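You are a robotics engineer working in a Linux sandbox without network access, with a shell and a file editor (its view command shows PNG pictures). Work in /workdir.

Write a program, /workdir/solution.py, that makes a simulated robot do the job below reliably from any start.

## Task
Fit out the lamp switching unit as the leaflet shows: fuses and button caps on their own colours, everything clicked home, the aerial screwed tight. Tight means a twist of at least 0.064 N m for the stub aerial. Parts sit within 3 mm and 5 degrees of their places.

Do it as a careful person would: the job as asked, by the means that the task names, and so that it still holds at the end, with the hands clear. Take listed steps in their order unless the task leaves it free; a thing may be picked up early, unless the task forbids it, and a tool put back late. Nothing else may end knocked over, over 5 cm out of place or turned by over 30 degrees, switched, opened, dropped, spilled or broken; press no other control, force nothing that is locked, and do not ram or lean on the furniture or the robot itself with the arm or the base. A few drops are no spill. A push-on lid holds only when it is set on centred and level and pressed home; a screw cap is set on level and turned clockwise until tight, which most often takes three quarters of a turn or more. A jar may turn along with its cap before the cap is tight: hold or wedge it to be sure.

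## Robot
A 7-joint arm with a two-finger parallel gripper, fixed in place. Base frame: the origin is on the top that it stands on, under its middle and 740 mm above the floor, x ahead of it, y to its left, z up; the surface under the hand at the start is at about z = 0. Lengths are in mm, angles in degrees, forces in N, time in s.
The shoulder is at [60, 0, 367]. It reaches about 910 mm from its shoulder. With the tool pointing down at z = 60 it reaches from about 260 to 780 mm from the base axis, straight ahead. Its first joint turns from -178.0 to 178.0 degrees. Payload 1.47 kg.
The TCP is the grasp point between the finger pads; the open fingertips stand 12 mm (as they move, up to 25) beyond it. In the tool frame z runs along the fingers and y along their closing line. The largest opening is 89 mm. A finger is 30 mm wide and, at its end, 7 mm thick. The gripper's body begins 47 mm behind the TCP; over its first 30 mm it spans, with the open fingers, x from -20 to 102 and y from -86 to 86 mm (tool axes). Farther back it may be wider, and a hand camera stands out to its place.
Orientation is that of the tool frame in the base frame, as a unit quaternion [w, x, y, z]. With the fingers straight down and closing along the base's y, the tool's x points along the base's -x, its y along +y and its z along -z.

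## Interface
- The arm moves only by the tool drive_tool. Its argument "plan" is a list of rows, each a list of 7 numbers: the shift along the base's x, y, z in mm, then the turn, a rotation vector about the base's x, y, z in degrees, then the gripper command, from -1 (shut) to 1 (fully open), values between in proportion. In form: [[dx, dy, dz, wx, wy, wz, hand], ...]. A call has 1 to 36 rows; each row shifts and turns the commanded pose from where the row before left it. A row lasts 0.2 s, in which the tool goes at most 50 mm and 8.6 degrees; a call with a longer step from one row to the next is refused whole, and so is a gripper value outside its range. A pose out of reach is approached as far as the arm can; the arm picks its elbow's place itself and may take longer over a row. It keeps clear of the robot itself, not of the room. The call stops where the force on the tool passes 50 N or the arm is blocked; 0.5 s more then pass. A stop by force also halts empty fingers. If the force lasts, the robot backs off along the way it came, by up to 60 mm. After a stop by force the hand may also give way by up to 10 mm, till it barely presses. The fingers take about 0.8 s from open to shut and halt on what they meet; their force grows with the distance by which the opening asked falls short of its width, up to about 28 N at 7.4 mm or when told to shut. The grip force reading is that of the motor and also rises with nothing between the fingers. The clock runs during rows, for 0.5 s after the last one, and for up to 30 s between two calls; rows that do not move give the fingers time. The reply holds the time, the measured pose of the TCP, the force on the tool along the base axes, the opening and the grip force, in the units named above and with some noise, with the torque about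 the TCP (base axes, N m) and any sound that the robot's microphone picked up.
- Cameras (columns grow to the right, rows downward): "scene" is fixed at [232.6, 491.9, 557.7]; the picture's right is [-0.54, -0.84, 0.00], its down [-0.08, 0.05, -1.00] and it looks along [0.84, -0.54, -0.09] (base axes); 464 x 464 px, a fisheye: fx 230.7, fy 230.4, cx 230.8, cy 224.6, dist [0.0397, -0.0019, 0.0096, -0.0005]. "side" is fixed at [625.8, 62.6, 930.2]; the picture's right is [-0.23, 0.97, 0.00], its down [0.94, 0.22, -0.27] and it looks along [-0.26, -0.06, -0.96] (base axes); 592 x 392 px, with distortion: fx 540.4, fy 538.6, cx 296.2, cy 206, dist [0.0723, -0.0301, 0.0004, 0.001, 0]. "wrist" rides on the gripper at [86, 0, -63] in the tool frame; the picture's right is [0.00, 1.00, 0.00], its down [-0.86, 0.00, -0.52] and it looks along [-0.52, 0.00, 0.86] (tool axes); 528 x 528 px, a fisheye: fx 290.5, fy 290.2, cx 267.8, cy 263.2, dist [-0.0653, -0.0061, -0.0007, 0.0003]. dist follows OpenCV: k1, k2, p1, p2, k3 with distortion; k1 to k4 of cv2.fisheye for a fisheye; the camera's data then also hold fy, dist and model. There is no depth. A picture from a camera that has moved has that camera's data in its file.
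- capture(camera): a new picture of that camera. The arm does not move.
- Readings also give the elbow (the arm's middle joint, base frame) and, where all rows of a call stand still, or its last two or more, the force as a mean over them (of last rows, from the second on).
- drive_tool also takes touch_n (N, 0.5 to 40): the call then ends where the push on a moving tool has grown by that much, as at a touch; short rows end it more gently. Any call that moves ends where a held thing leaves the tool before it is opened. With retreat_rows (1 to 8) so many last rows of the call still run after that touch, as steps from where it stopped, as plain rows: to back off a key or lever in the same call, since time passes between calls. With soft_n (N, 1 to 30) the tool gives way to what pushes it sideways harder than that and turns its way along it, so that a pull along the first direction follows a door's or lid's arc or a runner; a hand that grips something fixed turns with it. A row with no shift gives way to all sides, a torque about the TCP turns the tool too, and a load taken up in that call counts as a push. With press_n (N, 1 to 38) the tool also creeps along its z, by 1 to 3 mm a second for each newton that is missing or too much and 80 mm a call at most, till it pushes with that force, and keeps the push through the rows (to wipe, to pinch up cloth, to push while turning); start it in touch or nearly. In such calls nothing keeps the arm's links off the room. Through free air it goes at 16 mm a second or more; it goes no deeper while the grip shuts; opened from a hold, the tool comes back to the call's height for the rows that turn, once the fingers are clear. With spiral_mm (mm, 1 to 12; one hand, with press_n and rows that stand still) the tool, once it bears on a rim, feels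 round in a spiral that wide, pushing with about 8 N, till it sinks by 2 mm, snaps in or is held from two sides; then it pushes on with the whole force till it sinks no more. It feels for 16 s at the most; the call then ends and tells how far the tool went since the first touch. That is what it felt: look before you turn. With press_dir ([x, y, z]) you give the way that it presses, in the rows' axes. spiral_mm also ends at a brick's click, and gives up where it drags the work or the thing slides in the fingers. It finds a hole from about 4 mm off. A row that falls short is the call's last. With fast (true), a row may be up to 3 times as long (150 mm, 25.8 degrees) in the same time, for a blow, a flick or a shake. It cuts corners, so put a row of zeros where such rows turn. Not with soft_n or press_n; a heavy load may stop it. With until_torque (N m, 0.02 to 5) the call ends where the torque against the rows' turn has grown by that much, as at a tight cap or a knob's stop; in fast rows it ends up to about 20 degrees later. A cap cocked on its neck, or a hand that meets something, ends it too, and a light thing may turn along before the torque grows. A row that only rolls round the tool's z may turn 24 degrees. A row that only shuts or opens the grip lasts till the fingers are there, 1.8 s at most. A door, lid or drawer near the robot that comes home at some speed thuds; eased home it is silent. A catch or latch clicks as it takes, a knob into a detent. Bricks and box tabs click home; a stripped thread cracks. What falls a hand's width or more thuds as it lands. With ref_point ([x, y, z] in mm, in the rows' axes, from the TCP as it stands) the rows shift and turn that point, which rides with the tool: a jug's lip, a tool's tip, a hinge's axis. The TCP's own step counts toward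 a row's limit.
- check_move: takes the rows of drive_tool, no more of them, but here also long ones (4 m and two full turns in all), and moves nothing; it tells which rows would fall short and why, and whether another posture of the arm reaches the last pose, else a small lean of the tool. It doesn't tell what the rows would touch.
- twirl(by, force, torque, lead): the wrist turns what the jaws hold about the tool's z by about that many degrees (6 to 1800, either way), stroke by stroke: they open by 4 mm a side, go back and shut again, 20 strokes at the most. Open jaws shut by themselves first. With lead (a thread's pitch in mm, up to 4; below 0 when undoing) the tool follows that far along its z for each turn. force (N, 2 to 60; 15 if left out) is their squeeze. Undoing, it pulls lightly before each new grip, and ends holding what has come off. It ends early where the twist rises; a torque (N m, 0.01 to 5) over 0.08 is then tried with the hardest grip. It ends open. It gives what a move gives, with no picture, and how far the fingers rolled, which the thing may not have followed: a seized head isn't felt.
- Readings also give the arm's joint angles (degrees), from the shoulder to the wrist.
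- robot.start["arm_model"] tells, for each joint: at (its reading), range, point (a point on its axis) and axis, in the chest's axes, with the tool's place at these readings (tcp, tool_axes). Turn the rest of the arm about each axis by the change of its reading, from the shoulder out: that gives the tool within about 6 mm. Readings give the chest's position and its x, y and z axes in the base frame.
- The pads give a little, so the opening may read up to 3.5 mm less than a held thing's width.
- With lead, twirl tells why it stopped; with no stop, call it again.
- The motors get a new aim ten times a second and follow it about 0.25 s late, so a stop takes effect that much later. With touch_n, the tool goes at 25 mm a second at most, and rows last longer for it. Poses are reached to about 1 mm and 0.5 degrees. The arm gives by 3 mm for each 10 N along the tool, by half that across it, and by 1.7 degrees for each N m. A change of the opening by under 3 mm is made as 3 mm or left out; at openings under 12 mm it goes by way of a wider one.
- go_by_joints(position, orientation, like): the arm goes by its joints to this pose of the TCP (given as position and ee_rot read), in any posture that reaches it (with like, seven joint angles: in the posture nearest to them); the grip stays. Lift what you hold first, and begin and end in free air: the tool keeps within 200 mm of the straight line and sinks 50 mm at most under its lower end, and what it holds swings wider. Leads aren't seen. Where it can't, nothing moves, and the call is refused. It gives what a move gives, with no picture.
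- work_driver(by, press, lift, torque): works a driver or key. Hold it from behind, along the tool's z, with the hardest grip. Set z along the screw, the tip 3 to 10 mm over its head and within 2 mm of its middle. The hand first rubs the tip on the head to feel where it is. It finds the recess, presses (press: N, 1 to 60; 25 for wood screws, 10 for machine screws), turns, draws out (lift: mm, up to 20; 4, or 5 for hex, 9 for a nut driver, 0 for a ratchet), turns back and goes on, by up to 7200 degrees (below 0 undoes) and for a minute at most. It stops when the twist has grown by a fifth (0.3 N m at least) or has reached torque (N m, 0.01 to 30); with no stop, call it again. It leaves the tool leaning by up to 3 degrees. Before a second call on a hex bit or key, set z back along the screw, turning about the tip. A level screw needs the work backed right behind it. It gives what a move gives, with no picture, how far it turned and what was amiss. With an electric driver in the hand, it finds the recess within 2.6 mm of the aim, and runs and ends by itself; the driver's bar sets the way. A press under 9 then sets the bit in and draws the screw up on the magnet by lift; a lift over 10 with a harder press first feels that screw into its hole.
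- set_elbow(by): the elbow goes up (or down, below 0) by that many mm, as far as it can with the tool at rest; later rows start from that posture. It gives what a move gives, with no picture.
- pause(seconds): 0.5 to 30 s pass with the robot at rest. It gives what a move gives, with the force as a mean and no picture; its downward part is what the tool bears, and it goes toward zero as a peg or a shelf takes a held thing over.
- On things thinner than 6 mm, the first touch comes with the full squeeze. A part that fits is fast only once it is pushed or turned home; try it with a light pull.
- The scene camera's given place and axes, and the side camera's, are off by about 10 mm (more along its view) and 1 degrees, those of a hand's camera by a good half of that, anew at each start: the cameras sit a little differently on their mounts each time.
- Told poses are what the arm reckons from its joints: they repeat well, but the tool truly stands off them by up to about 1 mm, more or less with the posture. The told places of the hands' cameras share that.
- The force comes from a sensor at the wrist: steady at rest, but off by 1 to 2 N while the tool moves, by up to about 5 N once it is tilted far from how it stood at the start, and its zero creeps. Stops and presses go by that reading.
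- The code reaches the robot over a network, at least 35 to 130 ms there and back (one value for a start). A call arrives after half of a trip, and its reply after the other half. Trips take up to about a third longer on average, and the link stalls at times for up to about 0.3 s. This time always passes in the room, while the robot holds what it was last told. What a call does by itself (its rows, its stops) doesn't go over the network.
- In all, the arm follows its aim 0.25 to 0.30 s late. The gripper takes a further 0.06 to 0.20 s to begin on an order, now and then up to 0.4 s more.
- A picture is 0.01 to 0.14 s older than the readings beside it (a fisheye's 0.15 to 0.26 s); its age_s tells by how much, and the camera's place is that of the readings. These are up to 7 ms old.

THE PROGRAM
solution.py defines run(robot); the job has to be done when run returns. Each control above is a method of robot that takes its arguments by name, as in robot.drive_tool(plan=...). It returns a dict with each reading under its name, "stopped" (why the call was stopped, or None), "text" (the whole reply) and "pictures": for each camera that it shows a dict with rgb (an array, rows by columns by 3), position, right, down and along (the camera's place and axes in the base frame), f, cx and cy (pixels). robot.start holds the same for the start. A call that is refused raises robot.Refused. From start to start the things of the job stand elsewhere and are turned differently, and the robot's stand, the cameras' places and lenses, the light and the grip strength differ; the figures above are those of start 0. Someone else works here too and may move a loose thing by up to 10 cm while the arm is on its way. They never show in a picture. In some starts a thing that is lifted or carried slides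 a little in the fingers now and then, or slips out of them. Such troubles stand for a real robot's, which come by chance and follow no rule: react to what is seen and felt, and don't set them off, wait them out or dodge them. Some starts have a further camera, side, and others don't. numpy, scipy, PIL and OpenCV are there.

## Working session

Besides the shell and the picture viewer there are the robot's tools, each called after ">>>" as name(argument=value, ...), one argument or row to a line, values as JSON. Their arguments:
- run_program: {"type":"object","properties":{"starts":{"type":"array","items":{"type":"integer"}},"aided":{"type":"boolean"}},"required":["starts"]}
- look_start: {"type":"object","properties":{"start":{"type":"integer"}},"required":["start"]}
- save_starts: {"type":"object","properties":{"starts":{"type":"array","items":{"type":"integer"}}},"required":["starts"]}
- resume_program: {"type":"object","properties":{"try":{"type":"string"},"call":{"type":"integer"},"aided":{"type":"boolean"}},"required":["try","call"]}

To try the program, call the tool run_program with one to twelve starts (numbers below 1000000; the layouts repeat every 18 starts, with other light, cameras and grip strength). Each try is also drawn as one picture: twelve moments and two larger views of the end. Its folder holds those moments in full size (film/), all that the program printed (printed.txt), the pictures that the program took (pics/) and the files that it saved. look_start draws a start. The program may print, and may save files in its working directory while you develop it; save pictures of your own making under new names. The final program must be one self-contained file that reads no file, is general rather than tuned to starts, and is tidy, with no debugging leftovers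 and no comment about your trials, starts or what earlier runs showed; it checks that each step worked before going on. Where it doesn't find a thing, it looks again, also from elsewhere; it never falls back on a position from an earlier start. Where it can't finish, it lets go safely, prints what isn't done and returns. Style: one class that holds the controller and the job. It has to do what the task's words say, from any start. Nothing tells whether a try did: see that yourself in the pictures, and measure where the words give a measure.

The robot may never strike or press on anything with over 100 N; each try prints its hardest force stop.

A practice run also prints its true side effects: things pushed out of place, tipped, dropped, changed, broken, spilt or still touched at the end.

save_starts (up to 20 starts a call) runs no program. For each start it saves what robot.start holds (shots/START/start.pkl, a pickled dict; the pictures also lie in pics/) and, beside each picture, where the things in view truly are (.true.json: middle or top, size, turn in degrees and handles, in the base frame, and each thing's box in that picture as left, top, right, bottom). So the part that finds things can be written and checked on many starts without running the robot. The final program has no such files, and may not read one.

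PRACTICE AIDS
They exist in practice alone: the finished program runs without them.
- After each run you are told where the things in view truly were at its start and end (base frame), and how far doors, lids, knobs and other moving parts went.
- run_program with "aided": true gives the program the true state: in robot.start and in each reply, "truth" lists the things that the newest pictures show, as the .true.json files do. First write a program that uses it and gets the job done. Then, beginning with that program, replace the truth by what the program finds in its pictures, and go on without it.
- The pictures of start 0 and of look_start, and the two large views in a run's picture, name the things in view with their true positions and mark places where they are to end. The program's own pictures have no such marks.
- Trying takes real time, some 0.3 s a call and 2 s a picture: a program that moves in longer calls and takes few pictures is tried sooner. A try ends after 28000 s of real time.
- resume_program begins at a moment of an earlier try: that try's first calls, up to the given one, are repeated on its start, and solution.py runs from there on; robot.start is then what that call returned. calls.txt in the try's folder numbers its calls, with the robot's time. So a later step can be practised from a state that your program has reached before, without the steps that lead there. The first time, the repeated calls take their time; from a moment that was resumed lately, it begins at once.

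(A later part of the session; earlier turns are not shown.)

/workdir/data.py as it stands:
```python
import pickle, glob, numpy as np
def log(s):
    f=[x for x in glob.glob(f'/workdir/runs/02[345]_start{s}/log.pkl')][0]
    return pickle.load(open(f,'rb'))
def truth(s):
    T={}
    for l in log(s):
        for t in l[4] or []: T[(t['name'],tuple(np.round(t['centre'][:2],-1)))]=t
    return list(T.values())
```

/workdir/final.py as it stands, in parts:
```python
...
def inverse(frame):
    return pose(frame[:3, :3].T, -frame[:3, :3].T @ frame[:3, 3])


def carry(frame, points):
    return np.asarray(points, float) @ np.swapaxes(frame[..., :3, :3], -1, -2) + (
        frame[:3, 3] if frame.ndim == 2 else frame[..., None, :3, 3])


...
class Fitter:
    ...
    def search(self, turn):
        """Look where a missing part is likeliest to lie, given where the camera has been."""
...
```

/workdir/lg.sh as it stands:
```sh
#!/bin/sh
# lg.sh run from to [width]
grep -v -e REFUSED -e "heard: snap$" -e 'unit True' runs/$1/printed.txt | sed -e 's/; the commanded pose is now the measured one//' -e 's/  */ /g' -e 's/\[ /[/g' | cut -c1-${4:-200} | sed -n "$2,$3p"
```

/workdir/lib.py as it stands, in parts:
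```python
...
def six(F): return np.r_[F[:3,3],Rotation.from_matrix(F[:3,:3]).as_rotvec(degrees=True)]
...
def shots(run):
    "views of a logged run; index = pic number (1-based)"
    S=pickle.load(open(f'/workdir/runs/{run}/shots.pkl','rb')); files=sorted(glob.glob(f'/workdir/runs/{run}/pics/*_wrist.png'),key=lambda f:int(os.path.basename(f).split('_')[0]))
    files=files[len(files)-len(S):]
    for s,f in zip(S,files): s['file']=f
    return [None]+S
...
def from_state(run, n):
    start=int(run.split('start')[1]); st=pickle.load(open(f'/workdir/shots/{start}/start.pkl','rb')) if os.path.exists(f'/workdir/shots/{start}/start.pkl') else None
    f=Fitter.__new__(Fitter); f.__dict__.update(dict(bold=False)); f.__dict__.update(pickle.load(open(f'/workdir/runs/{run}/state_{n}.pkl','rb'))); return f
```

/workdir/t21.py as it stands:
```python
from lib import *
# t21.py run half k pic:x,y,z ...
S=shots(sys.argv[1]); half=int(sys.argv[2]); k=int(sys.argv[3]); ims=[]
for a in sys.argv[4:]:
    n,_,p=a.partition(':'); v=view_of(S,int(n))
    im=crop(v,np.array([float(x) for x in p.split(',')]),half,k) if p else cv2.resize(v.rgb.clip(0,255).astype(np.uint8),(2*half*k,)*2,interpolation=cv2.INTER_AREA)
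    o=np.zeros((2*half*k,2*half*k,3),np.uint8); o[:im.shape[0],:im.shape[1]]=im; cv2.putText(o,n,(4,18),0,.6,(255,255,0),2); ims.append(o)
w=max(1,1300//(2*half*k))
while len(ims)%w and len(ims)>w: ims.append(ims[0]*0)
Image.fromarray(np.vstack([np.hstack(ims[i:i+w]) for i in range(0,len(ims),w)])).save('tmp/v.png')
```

>>> run_program(
  starts=[43,17,39,7,3,13],
  aided=true,
)

```text
start 43: the program ran to its end; ended at 631 s after 379 calls; force stops 0; side effects: none; picture: runs/036_start43/film.png
truly, at the start (base frame, mm): lamp switching unit middle [442.0, -335.0, 11.0], turned 44.0 degrees; relay middle [317.0, -279.0, 11.0], turned -55.0 degrees; relay middle [203.0, 13.0, 11.0], turned -98.0 degrees; relay middle [260.0, -199.0, 11.0], turned 168.0 degrees; purple fuse middle [638.0, -542.0, 3.0], turned -180.0 degrees; red fuse middle [725.0, -441.0, 5.0], turned 79.0 degrees; yellow fuse middle [692.0, -328.0, 3.0], turned 99.0 degrees; blue button cap middle [417.0, -152.0, 7.0], turned -118.0 degrees; white button cap middle [534.0, 33.0, 7.0], turned 39.0 degrees; orange button cap middle [332.0, -76.0, 7.0], turned 9.0 degrees; radio board middle [656.0, -300.0, 6.0], turned -47.0 degrees; stub aerial middle [732.0, -379.0, 6.0], turned -27.0 degrees; leaflet middle [729.0, -161.0, 133.0], turned -50.0 degrees
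truly, at the end (base frame, mm): lamp switching unit middle [442.0, -335.0, 11.0], turned 44.0 degrees; relay middle [317.0, -279.0, 11.0], turned -55.0 degrees; relay middle [203.0, 13.0, 11.0], turned -98.0 degrees; relay middle [260.0, -199.0, 11.0], turned 168.0 degrees; purple fuse middle [390.0, -399.0, 18.0], turned -135.0 degrees; red fuse middle [431.0, -358.0, 18.0], turned -137.0 degrees; yellow fuse middle [472.0, -318.0, 17.0], turned -135.0 degrees; blue button cap middle [417.0, -152.0, 7.0], turned -118.0 degrees; white button cap middle [534.0, 33.0, 7.0], turned 39.0 degrees; orange button cap middle [332.0, -76.0, 7.0], turned 9.0 degrees; radio board middle [609.0, -231.0, 6.0], turned -134.0 degrees; stub aerial middle [732.0, -379.0, 6.0], turned -27.0 degrees; leaflet middle [729.0, -161.0, 133.0], turned -50.0 degrees
.7F[-0. 0. 0.] [0.3 0.5 -1.1]g30.7F[-0. 0. 0.] [0.2 -0.6 -1. ]g19.1F[0. -0. 1.] [-0.2 0.2 5.6]g19.1F[-0. 0. 0.]
      gap 19.1 hold-planned [-0.   0.1 -0. ] [-0.3  0.   0.1]
#320 t541/630 put down yelfus[ 220.  -330.     2.5] up[-0.  1.  0.] m1.00 s1.00
      pic44 stock: blurel[ 314.9 -278.    10.5] up[0. 1. 0.] m0.39 s0.81 | yelfus[ 221.1 -330.3    2.6] up[-0.  1. -0.] m0.66 s0.82
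#323 t546/635 FOUND yelfus[ 221.1 -330.3    2.6] up[-0.  1. -0.] m0.66 s0.82  [('yellow fuse', [222.0, -332.0, 3.0], -61.0, 90)]
#327 t555/644 pick pic45 yelfus[ 222.  -331.8    2.5] up[-0.  1. -0.] m0.58 s0.59 direct tot3.5 [ 202. -343.   25.] h29 t62 gap31 q [-123.   44.   25.  117.   30.   68. -151.]
      trace [-0.9 0.1 4.3]g30.7F[1. 1. 0.] [0.1 0.2 4.2]g30.7F[1. 0. 1.] [0.1 0.3 4.2]g30.7F[0. 0. 0.] [0.1 0.2 4.2]g30.7F[1. 0. 1.] [0.2 -0.5 -0.7]g30.7F[1. 1. 2.] [-0.4 0.6 0.4]g30.7F[1. 0. 1.] [0.1 -0.3 -0.7]g30.7F[1. 0. 0.] [0.1 -0.4 0.5]g30.7F[1. 0. 0.] [0.1 -0.4 0.5]g18.8F[1. 0. 1.] [-0.2 -0.5 7.5]g18.8F[1. 0. 0.]
      gap 18.8 hold-planned [-0.   0.2  0. ] [-0.1  0.   0.3]
      pic46 unit True sup0.73 agree0.45 [ 0.8 -1.1  0.4] -0.03
      pic47 unit True sup0.62 agree0.42 [-0.2 -0.4  0.4] 0.11
      inhand sup0.92 shift [ 0.3 -0.1] True mid [ 472.2 -317.    35.3] moved [-0.   0.  -0.1] [('yellow fuse', [473.0, -317.0, 35.0], -136.0, 0)]
#344 t585/670 insert yellow fuse [ 489. -334.   50.] h-46 t-28 lean [0.  0.5] short 0 q [-39.  59.  -1.  70.   4.  78.   5.]
   #365 drive_tool heard: snap
      push 1.2:0.2 3.3:1.1 4.0:1.6 4.4:2.6 4.7:3.3 5.3:4.4 5.8:5.4 6.1:7.1 6.4:8.6 7.0:7.3 7.4:9.5 7.5:9.5 7.9:10.9 8.3:12.6 8.4:13.0 8.5:14.0 12.7:9.0 12.9:11.3 13.1:13.4 side [-0.2 -0.2] F [-0.8  0.9]
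      in: tool-mouth [-0.5  0.6 -9.9] unit z -0.1 fast True
      pic48 unit True sup0.74 agree0.43 [-0.4 -0.2 -0.7] -0.18
#378 t629/734 gauge pic48 yellow fuse rise 0.3 fast True ['1.00*0.27', '1.00*0.27', '0.35*0.24', '0.32*0.18', '0.33*0.18', '0.34*0.18'] [('yellow fuse', [472.0, -318.0, 17.0], -135.0, 0)]
Not done: the blue cap is not fitted
Not done: the white cap is not fitted
Not done: the orange cap is not fitted
Not done: the blue relay is not fitted
Not done: the blue relay is not fitted
Not done: the blue relay is not fitted
Not done: the red radio is not fitted
Not done: the brass aerial is not fitted
#379 t631/736 END [('f', -0.2), ('f', 0.2), ('f', 0.3), ('c', None), ('c', None), ('c', None), ('r', None), ('r', None), ('r', None), ('r', None), ('a', None)] MB 451 cpu 49

start 17: the program ran to its end; ended at 502 s after 333 calls; force stops 0; side effects: none; picture: runs/036_start17/film.png
truly, at the start (base frame, mm): lamp switching unit middle [472.0, -314.0, 11.0], turned 55.0 degrees; relay middle [497.0, -43.0, 11.0], turned 34.0 degrees; relay middle [394.0, -150.0, 11.0], turned 21.0 degrees; relay middle [421.0, 30.0, 11.0], turned 160.0 degrees; purple fuse middle [760.0, -439.0, 3.0], turned 88.0 degrees; red fuse middle [649.0, -459.0, 3.0], turned 41.0 degrees; yellow fuse middle [645.0, -366.0, 3.0], turned 164.0 degrees; blue button cap middle [279.0, -133.0, 7.0], turned -19.0 degrees; white button cap middle [430.0, -91.0, 7.0], turned -33.0 degrees; orange button cap middle [358.0, 134.0, 7.0], turned -44.0 degrees; radio board middle [603.0, -157.0, 6.0], turned -99.0 degrees; stub aerial middle [671.0, -199.0, 6.0], turned 38.0 degrees
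truly, at the end (base frame, mm): lamp switching unit middle [471.0, -314.0, 11.0], turned 55.0 degrees; relay middle [497.0, -43.0, 11.0], turned 34.0 degrees; relay middle [394.0, -150.0, 11.0], turned 21.0 degrees; relay middle [421.0, 30.0, 11.0], turned 160.0 degrees; purple fuse middle [432.0, -387.0, 18.0], turned -125.0 degrees; red fuse middle [465.0, -339.0, 18.0], turned -125.0 degrees; yellow fuse middle [498.0, -291.0, 17.0], turned -125.0 degrees; blue button cap middle [279.0, -133.0, 7.0], turned -19.0 degrees; white button cap middle [430.0, -91.0, 7.0], turned -33.0 degrees; orange button cap middle [358.0, 134.0, 7.0], turned -44.0 degrees; radio board middle [603.0, -157.0, 6.0], turned -99.0 degrees; stub aerial middle [671.0, -199.0, 6.0], turned 38.0 degrees; leaflet middle [757.0, 15.0, 133.0], turned -31.0 degrees
truly, parts that move: bench meter range knob turns from 0 (shut) to 180 (open) degrees: 0 at the start, 0 to 0 on the way, 0 at the end
.1] F [ 0.5 -0.7]
      in: tool-mouth [ 0.5  0.2 -9.9] unit z 0.9 fast True
      pic39 unit True sup0.79 agree0.47 [ 0.3  0.1 -0.2] 0.10
#271 t414/508 gauge pic39 red fuse rise 0.2 fast True ['1.00*0.80', '1.00*0.80', '0.47*0.75', '0.28*0.55', '0.22*0.54', '0.13*0.28'] [('red fuse', [465.0, -339.0, 17.0], -125.0, 1)]
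      pic40 stock: yelfus[ 644.3 -365.8    2.5] up[0. 1. 0.] m0.56 s0.73
#275 t420/515 FOUND yelfus[ 644.3 -365.8    2.5] up[0. 1. 0.] m0.56 s0.73  [('yellow fuse', [645.0, -366.0, 3.0], 164.0, 90)]
#280 t428/524 pick pic41 yelfus[ 644.8 -365.8    2.5] up[0. 1. 0.] m0.64 s0.70 direct tot3.0 [ 650. -345.   26.] h-105 t59 gap31 q [-10.  69.  -0.  62. -62.  74. 128.]
      trace [0.1 0.2 3.7]g30.8F[0. 0. 1.] [0.1 0.3 3.7]g30.8F[1. 0. 1.] [0.1 0.3 3.7]g30.8F[1. 0. 1.] [0.3 0.1 4.6]g30.8F[1. 0. 1.] [0.5 -0.4 -0.4]g30.8F[1. 0. 2.] [-0.4 0.1 0.6]g30.8F[1. 0. 0.] [-0.4 0.1 0.6]g30.8F[1. 0. 1.] [0.7 -0.2 -0.5]g30.8F[1. 0. 1.] [0.7 -0.3 -0.3]g18.9F[1. 0. 1.] [0.3 -0.4 6.7]g18.9F[1. 0. 0.]
      gap 18.9 hold-planned [ 0.  -0.6 -0. ] [ 0.2 -0.  -0.6]
      pic42 unit True sup0.69 agree0.47 [0.6 0.2 0.9] -0.12
      pic43 unit True sup0.57 agree0.41 [-0.7  0.2 -0.5] -0.20
      inhand sup0.56 shift [0.3 1.1] True mid [ 498.5 -291.4   36.9] moved [-0.   0.   0.8] [('yellow fuse', [498.0, -291.0, 37.0], -125.0, 1)]
#297 t457/556 insert yellow fuse [ 516. -304.   49.] h-35 t-30 lean [0.  0.5] short 0 q [-34.  64.  -0.  62.   1.  84.   1.]
   #317 drive_tool heard: snap
      push 1.1:0.0 2.2:-0.3 3.9:1.2 4.0:2.5 4.7:2.8 5.5:3.7 5.9:4.4 5.8:6.0 6.1:7.5 7.1:8.0 7.4:9.2 7.6:9.9 8.1:11.4 8.4:12.7 8.4:13.0 12.1:7.0 12.4:9.1 12.7:11.0 12.7:12.6 12.8:14.6 side [ 0.7 -0.3] F [-0.4  1.2]
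      in: tool-mouth [ 0.4  0.3 -9.7] unit z 1.1 fast True
      pic44 unit True sup0.71 agree0.46 [-0.3 -0.3  0. ] 0.26
#332 t500/624 gauge pic44 yellow fuse rise 0.3 fast True ['0.93*0.37', '0.91*0.37', '0.39*0.31', '0.44*0.29', '0.35*0.25', '0.34*0.24'] [('yellow fuse', [498.0, -291.0, 17.0], -125.0, 3)]
Not done: the blue cap is not fitted
Not done: the white cap is not fitted
Not done: the orange cap is not fitted
Not done: the blue relay is not fitted
Not done: the blue relay is not fitted
Not done: the blue relay is not fitted
Not done: the red radio is not fitted
Not done: the brass aerial is not fitted
#333 t502/625 END [('f', 0.0), ('f', 0.2), ('f', 0.3), ('c', None), ('c', None), ('c', None), ('r', None), ('r', None), ('r', None), ('r', None), ('a', None)] MB 429 cpu 40

start 39: the program ran to its end; ended at 464 s after 283 calls; force stops 0; side effects: none; picture: runs/036_start39/film.png
truly, at the start (base frame, mm): lamp switching unit middle [437.0, -227.0, 11.0], turned -48.0 degrees; relay middle [117.0, -167.0, 11.0], turned -58.0 degrees; relay middle [214.0, -14.0, 11.0], turned -133.0 degrees; relay middle [213.0, -180.0, 11.0], turned -15.0 degrees; purple fuse middle [707.0, -506.0, 3.0], turned 104.0 degrees; red fuse middle [648.0, -331.0, 3.0], turned -62.0 degrees; yellow fuse middle [475.0, -453.0, 3.0], turned 58.0 degrees; blue button cap middle [337.0, 57.0, 7.0], turned 153.0 degrees; white button cap middle [282.0, -261.0, 7.0], turned 69.0 degrees; orange button cap middle [280.0, -44.0, 7.0], turned -72.0 degrees; radio board middle [487.0, -587.0, 6.0], turned 5.0 degrees; stub aerial middle [607.0, -359.0, 6.0], turned -32.0 degrees; leaflet middle [653.0, -112.0, 133.0], turned -43.0 degrees
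truly, at the end (base frame, mm): lamp switching unit middle [437.0, -227.0, 11.0], turned -48.0 degrees; relay middle [117.0, -167.0, 11.0], turned -58.0 degrees; relay middle [214.0, -14.0, 11.0], turned -133.0 degrees; relay middle [213.0, -180.0, 11.0], turned -15.0 degrees; purple fuse middle [376.0, -172.0, 18.0], turned 131.0 degrees; red fuse middle [415.0, -215.0, 17.0], turned 132.0 degrees; yellow fuse middle [453.0, -258.0, 17.0], turned 132.0 degrees; blue button cap middle [337.0, 57.0, 7.0], turned 153.0 degrees; white button cap middle [282.0, -261.0, 7.0], turned 69.0 degrees; orange button cap middle [280.0, -44.0, 7.0], turned -72.0 degrees; radio board middle [487.0, -587.0, 6.0], turned 5.0 degrees; stub aerial middle [607.0, -359.0, 6.0], turned -32.0 degrees; leaflet middle [653.0, -112.0, 133.0], turned -43.0 degrees
truly, parts that move: bench meter range knob turns from 0 (shut) to 180 (open) degrees: 0 at the start, 0 to 0 on the way, 0 at the end
0.6]g31.3F[0. 0. -0.] [0.8 -0.4 0.3]g31.3F[0. -0. -0.] [0.8 -0.5 0.3]g19.1F[0. 0. 0.] [0.2 0.4 7.4]g19.1F[0. -0. -0.]
      gap 19.1 hold-planned [ 0. -0. -0.] [-0.9  0.  -0.2]
#225 t377/465 put down yelfus[ 260.  -350.     2.6] up[0. 1. 0.] m1.00 s1.00
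      pic31 stock: yelfus[ 259.4 -351.2    2.5] up[-0.  1.  0.] m0.56 s0.74 | whicap[ 281.9 -261.     6.5] up[-0. -0.  1.] m0.69 s0.94
#229 t382/471 FOUND yelfus[ 259.4 -351.2    2.5] up[-0.  1.  0.] m0.56 s0.74  [('yellow fuse', [260.0, -351.0, 3.0], -30.0, 90)]
#235 t392/480 pick pic32 yelfus[ 260.1 -351.7    2.5] up[-0.  1.  0.] m0.60 s0.68 direct tot4.4 [ 249. -371.   25.] h60 t62 gap31 q [-103.   60.   24.   84.   14.   90. -147.]
      trace [-0.2 0.8 4.1]g31.3F[-0. 0. 0.] [0.3 -0.1 3.1]g31.3F[-0. 0. 1.] [0.2 -0.2 4. ]g31.3F[-0. -0. 0.] [0.2 -0.3 4. ]g31.3F[-1. -0. 1.] [-0.5 -0.7 -0.3]g31.3F[-1. -0. 1.] [-0.1 1.1 0.4]g31.3F[-1. -0. 0.] [0.5 0.2 0.3]g31.3F[-0. -0. 0.] [-0.4 -0.6 0.4]g31.3F[-1. 0. 0.] [-0.3 -0.5 0.4]g18.7F[-1. 0. 1.] [-0.4 -0.4 7.8]g18.7F[-0. 0. -0.]
      gap 18.7 hold-planned [-0.   0.1  0. ] [0.5 0.  0.5]
      pic33 unit True sup0.73 agree0.50 [ 0.3 -0.4  0.2] 0.10
      pic34 unit True sup0.70 agree0.45 [-0.1 -0.1  0.2] -0.05
      inhand sup0.67 shift [0.3 0.1] True mid [ 454.5 -258.6   35.1] moved [-0.   0.   0.1] [('yellow fuse', [454.0, -258.0, 35.0], 132.0, 0)]
#252 t423/512 insert yellow fuse [ 437. -274.   51.] h-138 t-28 lean [0.  0.5] short 0 q [-46.  32.   2. 125.  56.  33.  44.]
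   #270 drive_tool heard: snap
      push 2.4:0.1 3.1:0.1 3.7:1.1 4.9:3.0 5.3:2.3 5.5:4.1 6.1:7.1 6.2:7.4 7.3:7.7 7.8:10.0 8.2:11.5 8.3:12.0 8.9:13.5 12.5:6.9 12.8:8.7 12.9:11.4 13.2:13.9 side [ 0.3 -0.4] F [-2.1 -1.2]
      in: tool-mouth [ 0.1 -0.1 -9.9] unit z 0.4 fast True
      pic35 unit True sup0.73 agree0.49 [-0.1  0.3 -0.5] 0.03
#282 t462/571 gauge pic35 yellow fuse rise 0.2 fast True ['0.82*0.73', '0.80*0.72', '0.50*0.64', '0.29*0.38', '0.29*0.38', '0.28*0.37'] [('yellow fuse', [453.0, -258.0, 17.0], 132.0, 1)]
Not done: the blue cap is not fitted
Not done: the white cap is not fitted
Not done: the orange cap is not fitted
Not done: the blue relay is not fitted
Not done: the blue relay is not fitted
Not done: the blue relay is not fitted
Not done: the red radio is not fitted
Not done: the brass aerial is not fitted
#283 t464/572 END [('f', 0.6), ('f', -0.1), ('f', 0.2), ('c', None), ('c', None), ('c', None), ('r', None), ('r', None), ('r', None), ('r', None), ('a', None)] MB 432 cpu 40

start 7: the program ran to its end; ended at 1102 s after 634 calls; force stops 0; side effects: none; picture: runs/036_start7/film.png
truly, at the start (base frame, mm): lamp switching unit middle [442.0, -335.0, 11.0], turned 44.0 degrees; relay middle [317.0, -279.0, 11.0], turned -55.0 degrees; relay middle [203.0, 13.0, 11.0], turned -98.0 degrees; relay middle [260.0, -199.0, 11.0], turned 168.0 degrees; purple fuse middle [638.0, -542.0, 3.0], turned -180.0 degrees; red fuse middle [725.0, -441.0, 5.0], turned 79.0 degrees; yellow fuse middle [692.0, -328.0, 3.0], turned 99.0 degrees; blue button cap middle [417.0, -152.0, 7.0], turned -118.0 degrees; white button cap middle [534.0, 33.0, 7.0], turned 39.0 degrees; orange button cap middle [332.0, -76.0, 7.0], turned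 9.0 degrees; radio board middle [656.0, -300.0, 6.0], turned -47.0 degrees; stub aerial middle [732.0, -379.0, 6.0], turned -27.0 degrees
truly, at the end (base frame, mm): lamp switching unit middle [442.0, -335.0, 11.0], turned 44.0 degrees; relay middle [317.0, -279.0, 11.0], turned -55.0 degrees; relay middle [203.0, 13.0, 11.0], turned -98.0 degrees; relay middle [260.0, -199.0, 11.0], turned 168.0 degrees; purple fuse middle [328.0, -371.0, 11.0], turned 88.0 degrees; red fuse middle [431.0, -358.0, 17.0], turned -136.0 degrees; yellow fuse middle [473.0, -318.0, 18.0], turned -136.0 degrees; blue button cap middle [417.0, -152.0, 7.0], turned -118.0 degrees; white button cap middle [534.0, 33.0, 7.0], turned 39.0 degrees; orange button cap middle [332.0, -76.0, 7.0], turned 9.0 degrees; radio board middle [656.0, -300.0, 6.0], turned -47.0 degrees; stub aerial middle [732.0, -379.0, 6.0], turned -27.0 degrees; leaflet middle [729.0, -161.0, 133.0], turned -50.0 degrees
truly, parts that move: bench meter range knob turns from 0 (shut) to 180 (open) degrees: 0 at the start, 0 to 0 on the way, 0 at the end
 -0.] m1.00 s1.00
      pic202 stock: blurel[ 315.4 -278.8   10.5] up[ 0.  1. -0.] m0.40 s0.76 | redfus[ 219.4 -330.6    2.5] up[-0.  1. -0.] m0.50 s0.84
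#575 t1015/1298 FOUND redfus[ 219.4 -330.6    2.5] up[-0.  1. -0.] m0.50 s0.84  [('red fuse', [221.0, -331.0, 3.0], -30.0, 90)]
#580 t1024/1306 pick pic203 redfus[ 219.5 -331.6    2.5] up[-0.  1. -0.] m0.50 s0.73 direct tot3.5 [ 209. -351.   25.] h61 t62 gap31 q [-108.   58.   25.   89.   11.   90. -150.]
      trace [-0.3 0.3 3.9]g30.7F[0. -0. 1.] [-0.3 0.3 4. ]g30.7F[0. -0. 1.] [-0. -0.6 3.8]g30.7F[0. -0. 1.] [-0. -0.6 3.8]g30.7F[0. -0. 1.] [0.3 -0.4 -0.1]g30.7F[0. 0. 2.] [-0.2 0.2 0.8]g30.7F[0. -0. 1.] [0.4 -0.3 0.7]g30.7F[0. -0. 1.] [-0.4 0.2 0.8]g30.7F[0. -0. 2.] [-0.4 0.2 0.8]g18.9F[0. -0. 2.] [-0.5 0.3 7.1]g18.9F[0. -0. 1.]
      gap 18.9 hold-planned [-0.  0.  0.] [-0.1  0.   0. ]
   #592 REFUSED go_by_joints it found no way there; nothing moved [-107.2   57.9   24.2   88.4   10.8   90.3 -149.3] [-74.6  57.3  12.1  77.3  -6.2 112.    0.9] [ 215.2 -347.5  131.6]
      pic204 unit True sup0.74 agree0.49 [ 0.6 -0.9  0.3] -0.10
      pic205 unit True sup0.73 agree0.41 [-0.  -0.2  0.1] -0.01
      inhand sup0.79 shift [ 0.5 -0.1] True mid [ 430.7 -358.    34.7] moved [-0.  -0.  -0.1] [('red fuse', [431.0, -357.0, 34.0], -135.0, 1)]
#598 t1057/1341 insert red fuse [ 446. -375.   50.] h-46 t-28 lean [0.  0.5] short 0 q [-44.  58.   0.  72.   0.  77.   1.]
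   #618 drive_tool heard: snap
      push 1.0:0.2 2.9:0.9 3.3:2.0 4.3:3.7 4.5:4.0 5.0:5.0 5.2:5.9 5.5:7.9 5.5:8.5 6.5:8.5 6.9:9.4 7.1:10.8 7.6:12.8 7.9:13.6 8.2:14.5 11.7:8.9 11.8:10.4 12.0:12.4 12.1:14.7 side [ 0.  -0.7] F [0.1 0.8]
      in: tool-mouth [ 0.1  0.2 -9.4] unit z 0.6 fast True
      pic206 unit True sup0.74 agree0.48 [-0.  -0.1  0. ] 0.03
#632 t1100/1406 gauge pic206 red fuse rise 0.6 fast True ['1.00*0.75', '1.00*0.75', '1.00*0.74', '0.26*0.44', '0.26*0.44', '0.25*0.44'] [('red fuse', [431.0, -358.0, 17.0], -136.0, 2)]
Not done: the purple fuse is not fitted
Not done: the blue cap is not fitted
Not done: the white cap is not fitted
Not done: the orange cap is not fitted
Not done: the blue relay is not fitted
Not done: the blue relay is not fitted
Not done: the blue relay is not fitted
Not done: the red radio is not fitted
Not done: the brass aerial is not fitted
#633 t1102/1407 END [('f', None), ('f', 0.6), ('f', -0.2), ('c', None), ('c', None), ('c', None), ('r', None), ('r', None), ('r', None), ('r', None), ('a', None)] MB 456 cpu 263

start 3: the program ran to its end; ended at 413 s after 259 calls; force stops 0; side effects: none; picture: runs/036_start3/film.png
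truly, at the start (base frame, mm): lamp switching unit middle [437.0, -227.0, 11.0], turned -48.0 degrees; relay middle [117.0, -167.0, 11.0], turned -58.0 degrees; relay middle [214.0, -14.0, 11.0], turned -133.0 degrees; relay middle [213.0, -180.0, 11.0], turned -15.0 degrees; purple fuse middle [707.0, -506.0, 3.0], turned 104.0 degrees; red fuse middle [648.0, -331.0, 3.0], turned -62.0 degrees; yellow fuse middle [475.0, -453.0, 3.0], turned 58.0 degrees; blue button cap middle [337.0, 57.0, 7.0], turned 153.0 degrees; white button cap middle [282.0, -261.0, 7.0], turned 69.0 degrees; orange button cap middle [280.0, -44.0, 7.0], turned -72.0 degrees; radio board middle [487.0, -587.0, 6.0], turned 5.0 degrees; stub aerial middle [607.0, -359.0, 6.0], turned -32.0 degrees; leaflet middle [653.0, -112.0, 133.0], turned -43.0 degrees
truly, at the end (base frame, mm): lamp switching unit middle [437.0, -227.0, 11.0], turned -48.0 degrees; relay middle [117.0, -167.0, 11.0], turned -58.0 degrees; relay middle [214.0, -14.0, 11.0], turned -133.0 degrees; relay middle [213.0, -180.0, 11.0], turned -15.0 degrees; purple fuse middle [376.0, -172.0, 18.0], turned 131.0 degrees; red fuse middle [415.0, -215.0, 18.0], turned 132.0 degrees; yellow fuse middle [453.0, -258.0, 17.0], turned 131.0 degrees; blue button cap middle [337.0, 57.0, 7.0], turned 153.0 degrees; white button cap middle [282.0, -261.0, 7.0], turned 69.0 degrees; orange button cap middle [280.0, -44.0, 7.0], turned -72.0 degrees; radio board middle [487.0, -587.0, 6.0], turned 5.0 degrees; stub aerial middle [607.0, -359.0, 6.0], turned -32.0 degrees; leaflet middle [653.0, -112.0, 133.0], turned -43.0 degrees
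truly, parts that move: bench meter range knob turns from 0 (shut) to 180 (open) degrees: 0 at the start, 0 to 0 on the way, 0 at the end
.6]g31.2F[0. 0. 1.] [-0.1 -0.  0.5]g30.8F[0. 0. -0.] [-0.1 -0.1 0.5]g19.2F[0. -0. -0.] [-0.3 -0.5 7. ]g19.2F[0. 0. -1.]
      gap 19.2 hold-planned [0.  0.1 0. ] [ 0. -0. -0.]
#201 t330/427 put down yelfus[ 330.  -340.     2.6] up[-0.  1. -0.] m1.00 s1.00
      pic31 stock: whicap[ 282.2 -261.6    6.5] up[-0.  0.  1.] m0.67 s0.82 | yelfus[ 330.6 -341.1    2.5] up[-0.  1. -0.] m0.51 s0.82
#205 t335/434 FOUND yelfus[ 330.6 -341.1    2.5] up[-0.  1. -0.] m0.51 s0.82  [('yellow fuse', [331.0, -340.0, 3.0], -30.0, 90)]
#211 t344/445 pick pic32 yelfus[ 329.2 -341.3    2.5] up[-0.  1. -0.] m0.62 s0.65 direct tot4.1 [ 318. -361.   25.] h60 t62 gap31 q [ -79.   58.    1.   82.   36.   93. -154.]
      trace [-0.  0.1 4.3]g30.8F[0. -0. -0.] [-0. -0.  4.4]g30.8F[0. -0. -0.] [-0. -0.2 3.4]g30.8F[0. -0. -0.] [-0.2 0.1 4.1]g31.2F[0. -0. 0.] [-0.3 -0.2 -0.6]g31.2F[0. -0. 1.] [0.8 0.4 -0.4]g31.2F[0. 0. 0.] [-0. -0.3 0.5]g31.2F[0. 0. -0.] [-0.2 0.2 0.4]g30.8F[0. -0. -0.] [-0.2 0.2 0.4]g18.8F[0. -0. -0.] [-0.4 0.3 8. ]g18.8F[0. 0. 0.]
      gap 18.8 hold-planned [-0.   0.2  0. ] [ 0.  0. -0.]
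      pic33 unit True sup0.77 agree0.53 [-0.5 -0.1 -0.4] 0.19
      pic34 unit True sup0.70 agree0.46 [ 0.3 -0.2  0.4] -0.03
      inhand sup0.65 shift [ 0.3 -1.4] True mid [ 452.3 -258.6   34.7] moved [ 0.   0.  -1.2] [('yellow fuse', [453.0, -258.0, 33.0], 131.0, 1)]
#228 t374/480 insert yellow fuse [ 436. -274.   51.] h-138 t-28 lean [0.  0.5] short 0 q [-44.  32.   0. 126.  58.  34.  42.]
   #246 drive_tool heard: snap
      push 1.0:0.1 3.0:-0.2 3.6:1.3 4.8:3.3 4.8:3.3 5.8:5.0 6.2:7.5 6.3:8.3 6.9:8.0 7.3:9.1 7.9:11.1 8.2:12.1 8.7:13.7 12.3:6.9 12.6:8.6 12.8:11.3 13.1:14.0 side [ 0.5 -0.5] F [-2.5 -1.5]
      in: tool-mouth [ 0.2  0.3 -9.7] unit z -0.1 fast True
      pic35 unit True sup0.76 agree0.52 [ 0.3  0.  -0.1] -0.05
#258 t411/538 gauge pic35 yellow fuse rise 0.1 fast True ['0.77*0.77', '0.77*0.77', '0.81*0.77', '0.62*0.77', '0.26*0.42', '0.22*0.33'] [('yellow fuse', [453.0, -258.0, 17.0], 131.0, 1)]
Not done: the blue cap is not fitted
Not done: the white cap is not fitted
Not done: the orange cap is not fitted
Not done: the blue relay is not fitted
Not done: the blue relay is not fitted
Not done: the blue relay is not fitted
Not done: the red radio is not fitted
Not done: the brass aerial is not fitted
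#259 t413/539 END [('f', 0.4), ('f', 0.1), ('f', 0.1), ('c', None), ('c', None), ('c', None), ('r', None), ('r', None), ('r', None), ('r', None), ('a', None)] MB 431 cpu 38

start 13: the program ran to its end; ended at 486 s after 317 calls; force stops 0; side effects: none; picture: runs/036_start13/film.png
truly, at the start (base frame, mm): lamp switching unit middle [289.0, -340.0, 11.0], turned 72.0 degrees; relay middle [374.0, -142.0, 11.0], turned 51.0 degrees; relay middle [111.0, -195.0, 11.0], turned 56.0 degrees; relay middle [204.0, -137.0, 11.0], turned -34.0 degrees; purple fuse middle [472.0, -241.0, 3.0], turned 174.0 degrees; red fuse middle [569.0, -407.0, 6.0], turned -76.0 degrees; yellow fuse middle [633.0, -526.0, 3.0], turned 153.0 degrees; blue button cap middle [280.0, -22.0, 7.0], turned -38.0 degrees; white button cap middle [360.0, -84.0, 7.0], turned -32.0 degrees; orange button cap middle [286.0, -112.0, 7.0], turned 45.0 degrees; radio board middle [497.0, -475.0, 6.0], turned 98.0 degrees; stub aerial middle [724.0, -257.0, 6.0], turned -117.0 degrees
truly, at the end (base frame, mm): lamp switching unit middle [289.0, -340.0, 11.0], turned 72.0 degrees; relay middle [374.0, -142.0, 11.0], turned 51.0 degrees; relay middle [111.0, -195.0, 11.0], turned 56.0 degrees; relay middle [204.0, -137.0, 11.0], turned -34.0 degrees; purple fuse middle [273.0, -421.0, 17.0], turned -108.0 degrees; red fuse middle [290.0, -366.0, 17.0], turned -108.0 degrees; yellow fuse middle [308.0, -311.0, 17.0], turned -108.0 degrees; blue button cap middle [280.0, -22.0, 7.0], turned -38.0 degrees; white button cap middle [360.0, -84.0, 7.0], turned -32.0 degrees; orange button cap middle [286.0, -112.0, 7.0], turned 45.0 degrees; radio board middle [497.0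, -475.0, 6.0], turned 98.0 degrees; stub aerial middle [724.0, -257.0, 6.0], turned -117.0 degrees; leaflet middle [524.0, 10.0, 133.0], turned -59.0 degrees
truly, parts that move: bench meter range knob turns from 0 (shut) to 180 (open) degrees: 0 at the start, 0 to 0 on the way, 0 at the end
. -0.] m0.47 s0.26 | whicap[ 278.6 -288.8   22.5] up[0. 0. 1.] m0.40 s0.43 | yelfus[ 127.2 -310.1    2.6] up[ 0.  1. -0.] m0.35 s0.65 | blucap[ 105.8 -207.6    6.5] up[0. 0. 1.] m0.54 s0.50
#259 t405/502 search pic42 [ 330. -130.  168.] h-21 t-0
      pic43 stock: blurel[ 108.6 -196.5   10.5] up[0. 1. 0.] m0.46 s0.85 | yelfus[ 128.4 -310.7    2.6] up[-0.  1.  0.] m0.48 s0.57
#264 t414/513 FOUND yelfus[ 128.6 -310.5    2.6] up[-0.  1.  0.] m0.48 s0.47  [('yellow fuse', [130.0, -310.0, 3.0], -29.0, 90)]
#268 t419/519 pick pic45 yelfus[ 131.  -309.9    2.6] up[-0.  1.  0.] m0.53 s0.62 direct tot3.7 [ 121. -329.   26.] h61 t59 gap31 q [-117.   52.   24.   97.    4.   89. -156.]
      trace [-0.3 0.1 4.4]g31.3F[-0. 0. 0.] [-0.3 0.  4.3]g31.3F[-0. 0. 0.] [-0.2 -0.1 3.7]g31.3F[-0. 0. 0.] [-0.2 -0.1 3.7]g31.3F[-0. 0. 0.] [0.1 -0.1 -0.5]g31.3F[-0. 1. 1.] [0.1 -0.2 0.7]g31.3F[0. 0. 0.] [0.1 -0.2 0.7]g31.3F[-0. 0. 0.] [-0.2 -0.3 -0.5]g31.3F[-0. 0. 1.] [-0.2 -0.3 -0.3]g18.9F[-0. 0. 2.] [-0.3 0.  6.5]g18.9F[-0. 0. 0.]
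      gap 18.9 hold-planned [ 0.  -0.5 -0. ] [ 0.4 -0.  -0.1]
      pic46 unit True sup0.74 agree0.46 [-0.2 -0.9  0.4] -0.08
      pic47 unit True sup0.72 agree0.37 [ 0.2  0.  -0.1] -0.01
      inhand sup0.63 shift [0.3 0.4] True mid [ 308.5 -311.    35.9] moved [-0.   0.   0.3] [('yellow fuse', [308.0, -311.0, 36.0], -107.0, 0)]
#285 t447/549 insert yellow fuse [ 329. -318.   49.] h-18 t-31 lean [0.  0.5] short 0 q [-44.  38.   1. 112. -16.  59. -14.]
   #303 drive_tool heard: snap
      push 0.8:-0.2 2.3:0.0 3.8:1.1 4.0:2.0 5.0:3.3 5.6:4.2 6.0:5.5 6.2:7.4 7.4:7.6 7.7:8.9 7.9:9.3 8.2:11.0 8.9:13.5 12.3:6.9 13.0:8.4 13.1:10.2 13.2:11.9 13.3:14.6 side [ 0.8 -0.8] F [1.3 0.2]
      in: tool-mouth [  0.5  -0.4 -10.1] unit z 0.2 fast True
      pic48 unit True sup0.76 agree0.42 [-0.1 -0.1 -0.3] -0.02
#316 t484/605 gauge pic48 yellow fuse rise 0.3 fast True ['0.84*0.42', '0.84*0.42', '0.87*0.41', '0.41*0.31', '0.40*0.30', '0.36*0.24'] [('yellow fuse', [308.0, -311.0, 17.0], -108.0, 1)]
Not done: the blue cap is not fitted
Not done: the white cap is not fitted
Not done: the orange cap is not fitted
Not done: the blue relay is not fitted
Not done: the blue relay is not fitted
Not done: the blue relay is not fitted
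Not done: the red radio is not fitted
Not done: the brass aerial is not fitted
#317 t486/607 END [('f', 0.4), ('f', 0.3), ('f', 0.3), ('c', None), ('c', None), ('c', None), ('r', None), ('r', None), ('r', None), ('r', None), ('a', None)] MB 431 cpu 47
```

```bash
cd /workdir
./lg.sh 036_start7 1 48 260 | grep -v trace
```

```text
#11 t15/31 survey 6 unit [436.5 -338.6 43.3] leaflet [725.4 -171. -50.3]
#23 t39/66 study (('purple', 'red', 'yellow'), ('blue', 'white', 'orange')) mount [3.02, -0.01, -6.24, -0.09, 0.16, -0.54] unit [440.7 -334.9 -0.2 -0. -0. 44.2] leaflet [730.8 -164.7 -50. ]
 racrac[693.7 -440.6 6.5] up[0. 0. 1.] m0.60 s0.46 | blucap[415.9 -152.2 6.5] up[-0. 0. 1.] m0.74 s0.79 | whicap[532.7 31.9 6.5] up[-0. 0. 1.] m0.65 s0.84 | yelfus[690.4 -328.2 2.5] up[-0. 1. -0.] m0.57 s0.63 | oracap[330.2 -76.4 6.5] up[0. -0. 1.] m0.47 s0.84
 pic11 stock: purfus[635.8 -541.8 2.5] up[0. 1. 0.] m0.51 s0.77
#27 t49/76 FOUND purfus[635.8 -541.8 2.5] up[0. 1. 0.] m0.51 s0.77 [('purple fuse', [638.0, -542.0, 3.0], -180.0, 90)]
#32 t58/86 pick pic12 purfus[635.6 -542.1 2.5] up[0. 1. 0.] m0.51 s0.89 CARRY tot3.3 [636. -531. 29.] h-90 t36 gap31 q [-34. 68. -2. 58. -44. 40. 85.]
 gap 18.9 hold-planned [0. -0.3 -0. ] [0.2 -0. -0.1]
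 #49 go_by_joints heard: thud | stopped: the held thing left the tool
purple fuse: it slipped out of the fingers
 pic14 stock: blurel[315.4 -278.7 10.5] up[0. 1. 0.] m0.46 s0.76 | blucap[416.5 -152.3 6.5] up[0. 0. 1.] m0.65 s0.96 | purfus[317. -368.4 25.5] up[-1. 0. 0.] m0.38 s0.41 | oracap[331.1 -76.2 6.5] up[-0. 0. 1.] m0.58 s0.98 | whicap[535.1 35. 6.5] up[0. -0. 1.] 
#57 t100/129 search pic14 [239. -395. 168.] h-59 t-0
 pic15 stock: blurel[315.4 -278.6 10.5] up[-0. 1. -0.] m0.33 s0.76 | purfus[315.8 -358.9 10.6] up[0. 1. -0.] m0.39 s0.85
#61 t107/138 FOUND purfus[316.3 -360.1 14.3] up[0.2 1. -0.1] m0.49 s0.84 propped [('purple fuse', [318.0, -360.0, 13.0], 118.0, 92)]
#65 t114/145 pick pic17 purfus[316.2 -360.1 13.7] up[0.1 1. -0.1] m0.41 s0.77 CARRY tot3.6 [313. -360. 40.] h29 t-12 gap31 q [-50. 22. -0. 131. -23. 31. -59.]
purple fuse: the fingers did not close on it
 pic19 stock: blurel[315.1 -279.2 10.5] up[0. 1. -0.] m0.59 s0.84 | purfus[326.5 -372. 10.5] up[0. 1. 0.] m0.48 s0.71
#82 t140/175 FOUND purfus[326.9 -371.7 10.8] up[-0. 1. 0.] m0.47 s0.77 propped [('purple fuse', [328.0, -371.0, 11.0], 88.0, 90)]
purple fuse: the arm has no clear way to it
 pic22 stock: blurel[314.6 -278.7 10.5] up[0. 1. -0.] m0.57 s0.85 | purfus[326. -371.8 10.5] up[0. 1. 0.] m0.55 s0.76
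#88 t152/193 FOUND purfus[326.4 -371.7 11.1] up[0. 1. 0.] m0.51 s0.83 propped [('purple fuse', [328.0, -371.0, 11.0], 88.0, 90)]
purple fuse: the arm has no clear way to it
 pic25 stock: blurel[315. -279.4 10.5] up[0. 1. -0.] m0.55 s0.85 | purfus[326.4 -372.1 10.5] up[0. 1. 0.] m0.57 s0.73
#94 t164/210 FOUND purfus[326.6 -371.9 10.4] up[-0. 1. 0.] m0.50 s0.78 propped [('purple fuse', [328.0, -371.0, 11.0], 88.0, 90)]
purple fuse: the arm has no clear way to it
 pic28 stock: blurel[315. -279.3 10.5] up[0. 1. -0.] m0.56 s0.86 | purfus[326.7 -371.5 10.5] up[-0. 1. 0.] m0.56 s0.76
#100 t176/225 FOUND purfus[326.9 -371.7 10.8] up[0. 1. 0.] m0.51 s0.81 propped [('purple fuse', [328.0, -371.0, 11.0], 88.0, 90)]
purple fuse: the arm has no clear way to it
 pic31 stock: blurel[314.8 -279. 10.5] up[0. 1. -0.] m0.57 s0.86 | purfus[326.2 -372. 10.5] up[0. 1. 0.] m0.55 s0.73
#106 t188/242 FOUND purfus[326.6 -371.7 11. ] up[-0.1 1. 0. ] m0.48 s0.79 propped [('purple fuse', [328.0, -371.0, 11.0], 88.0, 90)]
purple fuse: the arm has no clear way to it
 pic34 stock: blurel[314.5 -278.7 10.5] up[0. 1. -0.] m0.57 s0.86 | purfus[325.9 -371.8 10.5] up[0. 1. 0.] m0.56 s0.84
#112 t199/260 FOUND purfus[327. -371.2 12.2] up[-0. 1. 0.] m0.52 s0.78 propped [('purple fuse', [328.0, -371.0, 11.0], 88.0, 90)]
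purple fuse: the arm has no clear way to it
 pic37 stock: blurel[315.1 -278.7 10.5] up[0. 1. -0.] m0.55 s0.86 | purfus[326.5 -371.4 10.5] up[0. 1. 0.] m0.56 s0.78
#118 t211/279 FOUND purfus[327.1 -371.9 11.5] up[0. 1. 0.] m0.52 s0.74 propped [('purple fuse', [328.0, -371.0, 11.0], 88.0, 90)]
purple fuse: the arm has no clear way to it
 pic40 stock: blurel[314.8 -278.9 10.5] up[0. 1. -0.] m0.57 s0.86 | purfus[326.2 -371.7 10.5] up[0. 1. 0.] m0.55 s0.75
#124 t222/295 FOUND purfus[326.4 -371.6 10.7] up[-0. 1. 0.] m0.51 s0.82 propped [('purple fuse', [328.0, -371.0, 11.0], 88.0, 90)]
purple fuse: the arm has no clear way to it
 pic43 stock: blurel[314.9 -278.7 10.5] up[0. 1. -0.] m0.57 s0.86 | purfus[326.2 -371.6 10.5] up[-0. 1. 0.] m0.54 s0.83
#130 t234/312 FOUND purfus[326. -371.8 10.2] up[-0. 1. 0.] m0.51 s0.88 propped [('purple fuse', [328.0, -371.0, 11.0], 88.0, 90)]
purple fuse: the arm has no clear way to it
 pic46 stock: blurel[315.1 -278.8 10.5] up[0. 1. -0.] m0.57 s0.86 | purfus[326.5 -371.5 10.5] up[0. 1. 0.] m0.55 s0.83
#136 t246/328 FOUND purfus[327.2 -371.2 11.6] up[-0. 1. 0.] m0.49 s0.82 propped [('purple fuse', [328.0, -371.0, 11.0], 88.0, 90)]
purple fuse: the arm has no clear way to it
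 pic49 stock: blurel[314.8 -278.8 10.5] up[0. 1. -0.] m0.57 s0.85 | purfus[326.2 -371.6 10.5] up[0. 1. 0.] m0.55 s0.73
```

```bash
cd /workdir && python t21.py 036_start7 70 3 15:316,-360,12 17:316,-360,12 19:327,-371,10 20:327,-371,10 && python - <<'E'
from lib import *
f=from_state('036_start7',82) if os.path.exists('runs/036_start7/state_82.pkl') else None
print(sorted(int(x.split('_')[-1][:-4]) for x in glob.glob('runs/036_start7/state_*'))[:12])
S=shots('036_start7'); U=S[19]['unit']
for p in ([318,-360,13],[328,-371,11]): print(carry(inverse(U),p))
print(six(U))
E
```

```text
[23, 44, 54, 77, 84, 90, 96, 102, 108, 114, 120, 126]
[-104.91   68.69   13.88]
[-105.5    53.84   11.88]
[ 440.96 -335.38   -0.88    0.      0.     44.54]
```

View /workdir/tmp/v.png

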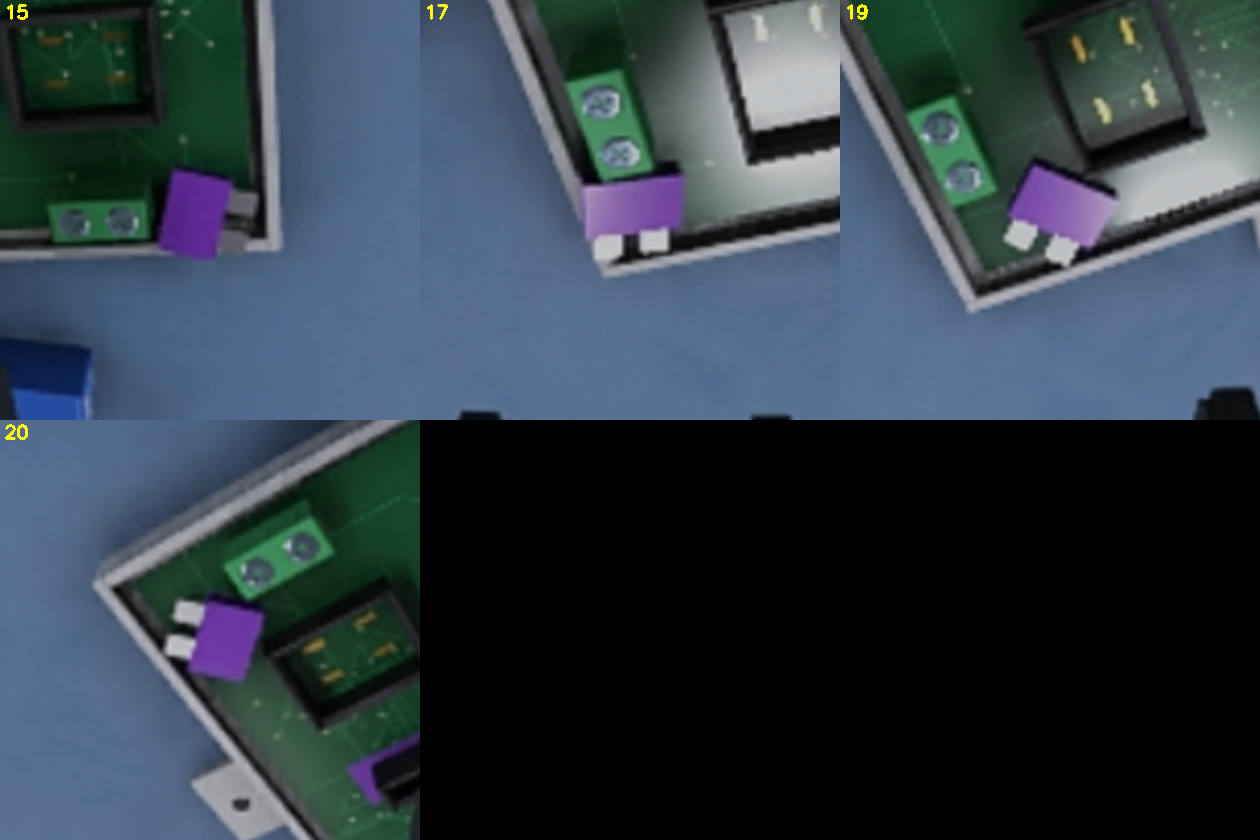

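```bash
cd /workdir && python - <<'E'
import re,glob
for f in sorted(glob.glob('runs/03[256]_start*/printed.txt')):
    L=open(f).read().splitlines()
    for i,l in enumerate(L):
        if 'slipped out' in l:
            prev=[x for x in L[max(0,i-3):i] if 'left the tool' in x or 'thud' in x]
            pk=[x for x in L[:i] if re.search(r' pick pic',x)][-1]; n0=int(pk.split()[0][1:]); k=L.index(pk)
            ins=any(' insert ' in x for x in L[k:i]); un=sum('unit True' in x for x in L[k:i])
            nx=[x for x in L[i:] if 'FOUND' in x][:1]
            print(f.split('/')[1],l.split(':')[0],'CARRY' if 'CARRY' in pk else 'direct',f'pick#{n0}',(prev[-1].split()[0:2] if prev else ''),'ins'*ins,un,'->',re.sub(r'\s+',' ',nx[0].split('FOUND')[1])[:75] if nx else None)
E
```

```text
032_start1 red radio direct pick#803 ['#937', 'drive_tool'] ins 2 ->  redrad[630.7 66.8 18.8] up[ 0.5 -0. 0.9] m0.40 s0.77 propped [('radio boar
032_start16 yellow fuse direct pick#200 ['#214', 'go_by_joints']  0 ->  yelfus[ 558.5 -241.7 18.6] up[-0.1 1. -0.1] m0.54 s0.41 propped [('yellow 
032_start16 yellow fuse direct pick#293 ['#306', 'go_by_joints']  0 ->  yelfus[ 153.8 -403.6 2.5] up[0. 1. 0.] m0.45 s0.82 [('yellow fuse', [154.0
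032_start16 yellow fuse direct pick#330 ['#346', 'go_by_joints']  0 ->  yelfus[ 353.2 -380.7 2.5] up[-0. 1. -0.] m0.56 s0.59 [('yellow fuse', [354
032_start17 purple fuse CARRY pick#29 ['#45', 'go_by_joints']  0 ->  purfus[ 481.6 -402.9 21.8] up[-1. -0. -0.] m0.35 s0.90 propped [('purple f
032_start17 yellow fuse CARRY pick#1605 ['#1620', 'drive_tool']  0 ->  yelfus[438.8 240.3 2.5] up[ 0. 1. -0.] m0.65 s0.59 [('yellow fuse', [440.0
032_start6 red radio direct pick#686 ['#702', 'drive_tool']  1 ->  redrad[ 339.4 -336.9 18.9] up[-0.1 0.3 1. ] m0.36 s0.67 propped [('radio b
032_start7 purple fuse CARRY pick#30 ['#46', 'go_by_joints']  0 ->  purfus[ 381.2 -601.6 2.5] up[-0. 1. -0.] m0.41 s0.79 [('purple fuse', [384
035_start14 red fuse direct pick#114 ['#127', 'go_by_joints']  0 ->  redfus[309.8 499.1 2.5] up[ 0. 1. -0.] m0.51 s0.71 [('red fuse', [311.0, 5
035_start14 yellow fuse CARRY pick#207 ['#221', 'go_by_joints']  0 ->  yelfus[538.1 98.1 2.5] up[-0. 1. 0.] m0.30 s0.72 [('yellow fuse', [539.0, 
035_start17 purple fuse direct pick#174 ['#190', 'drive_tool']  1 ->  purfus[ 491.6 -503. 2.5] up[-0. 1. 0.] m0.35 s0.76 [('purple fuse', [493.0
035_start39 yellow fuse CARRY pick#207 ['#221', 'go_by_joints']  0 ->  yelfus[ 308.9 -288.3 2.5] up[-0. 1. -0.] m0.67 s0.68 [('yellow fuse', [309
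035_start43 yellow fuse direct pick#581 ['#614', 'drive_tool'] ins 2 ->  yelfus[ 475. -348.7 12.4] up[-0. 1. 0.] m0.53 s0.79 propped [('yellow fuse
035_start43 yellow fuse direct pick#665 ['#722', 'drive_tool'] ins 2 ->  yelfus[ 449.1 -309.9 18.2] up[-0.9 -0.4 0. ] m0.17 s0.68 propped [('yellow
035_start5 purple fuse CARRY pick#59 ['#72', 'go_by_joints']  0 ->  purfus[ -18.9 -509.2 2.5] up[-0. 1. 0.] m0.40 s0.68 [('purple fuse', [-19.
035_start5 red fuse direct pick#222 ['#235', 'go_by_joints']  0 ->  redfus[482.6 100.8 2.5] up[-0. 1. 0.] m0.53 s0.77 [('red fuse', [484.0, 10
035_start5 yellow fuse CARRY pick#336 ['#351', 'drive_tool']  0 ->  yelfus[ -64.1 -590.5 2.5] up[-0. 1. 0.] m0.66 s0.79 [('yellow fuse', [-64.
035_start6 blue cap direct pick#296   0 ->  blucap[ 321. -471.7 18.5] up[0.4 0.9 0. ] m0.51 s0.79 propped [('blue butt
035_start9 red fuse CARRY pick#208 ['#220', 'drive_tool']  0 ->  redfus[ 666.1 -422.3 2.5] up[-0. 1. 0.] m0.51 s0.77 [('red fuse', [667.0, 
036_start17 purple fuse CARRY pick#54 ['#69', 'go_by_joints']  0 ->  purfus[ 575.6 -507.8 2.6] up[ 0. 1. -0.] m0.41 s0.73 [('purple fuse', [577
036_start17 purple fuse CARRY pick#105 ['#121', 'go_by_joints']  0 ->  purfus[ 192. -277.5 2.6] up[-0. 1. 0.] m0.33 s0.91 [('purple fuse', [193.0
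036_start39 purple fuse CARRY pick#34 ['#47', 'go_by_joints']  0 ->  purfus[ 671.4 -381.9 2.5] up[0. 1. 0.] m0.51 s0.70 [('purple fuse', [671.0
036_start7 purple fuse CARRY pick#32 ['#49', 'go_by_joints']  0 ->  purfus[ 316.3 -360.1 14.3] up[ 0.2 1. -0.1] m0.49 s0.84 propped [('purple 
```

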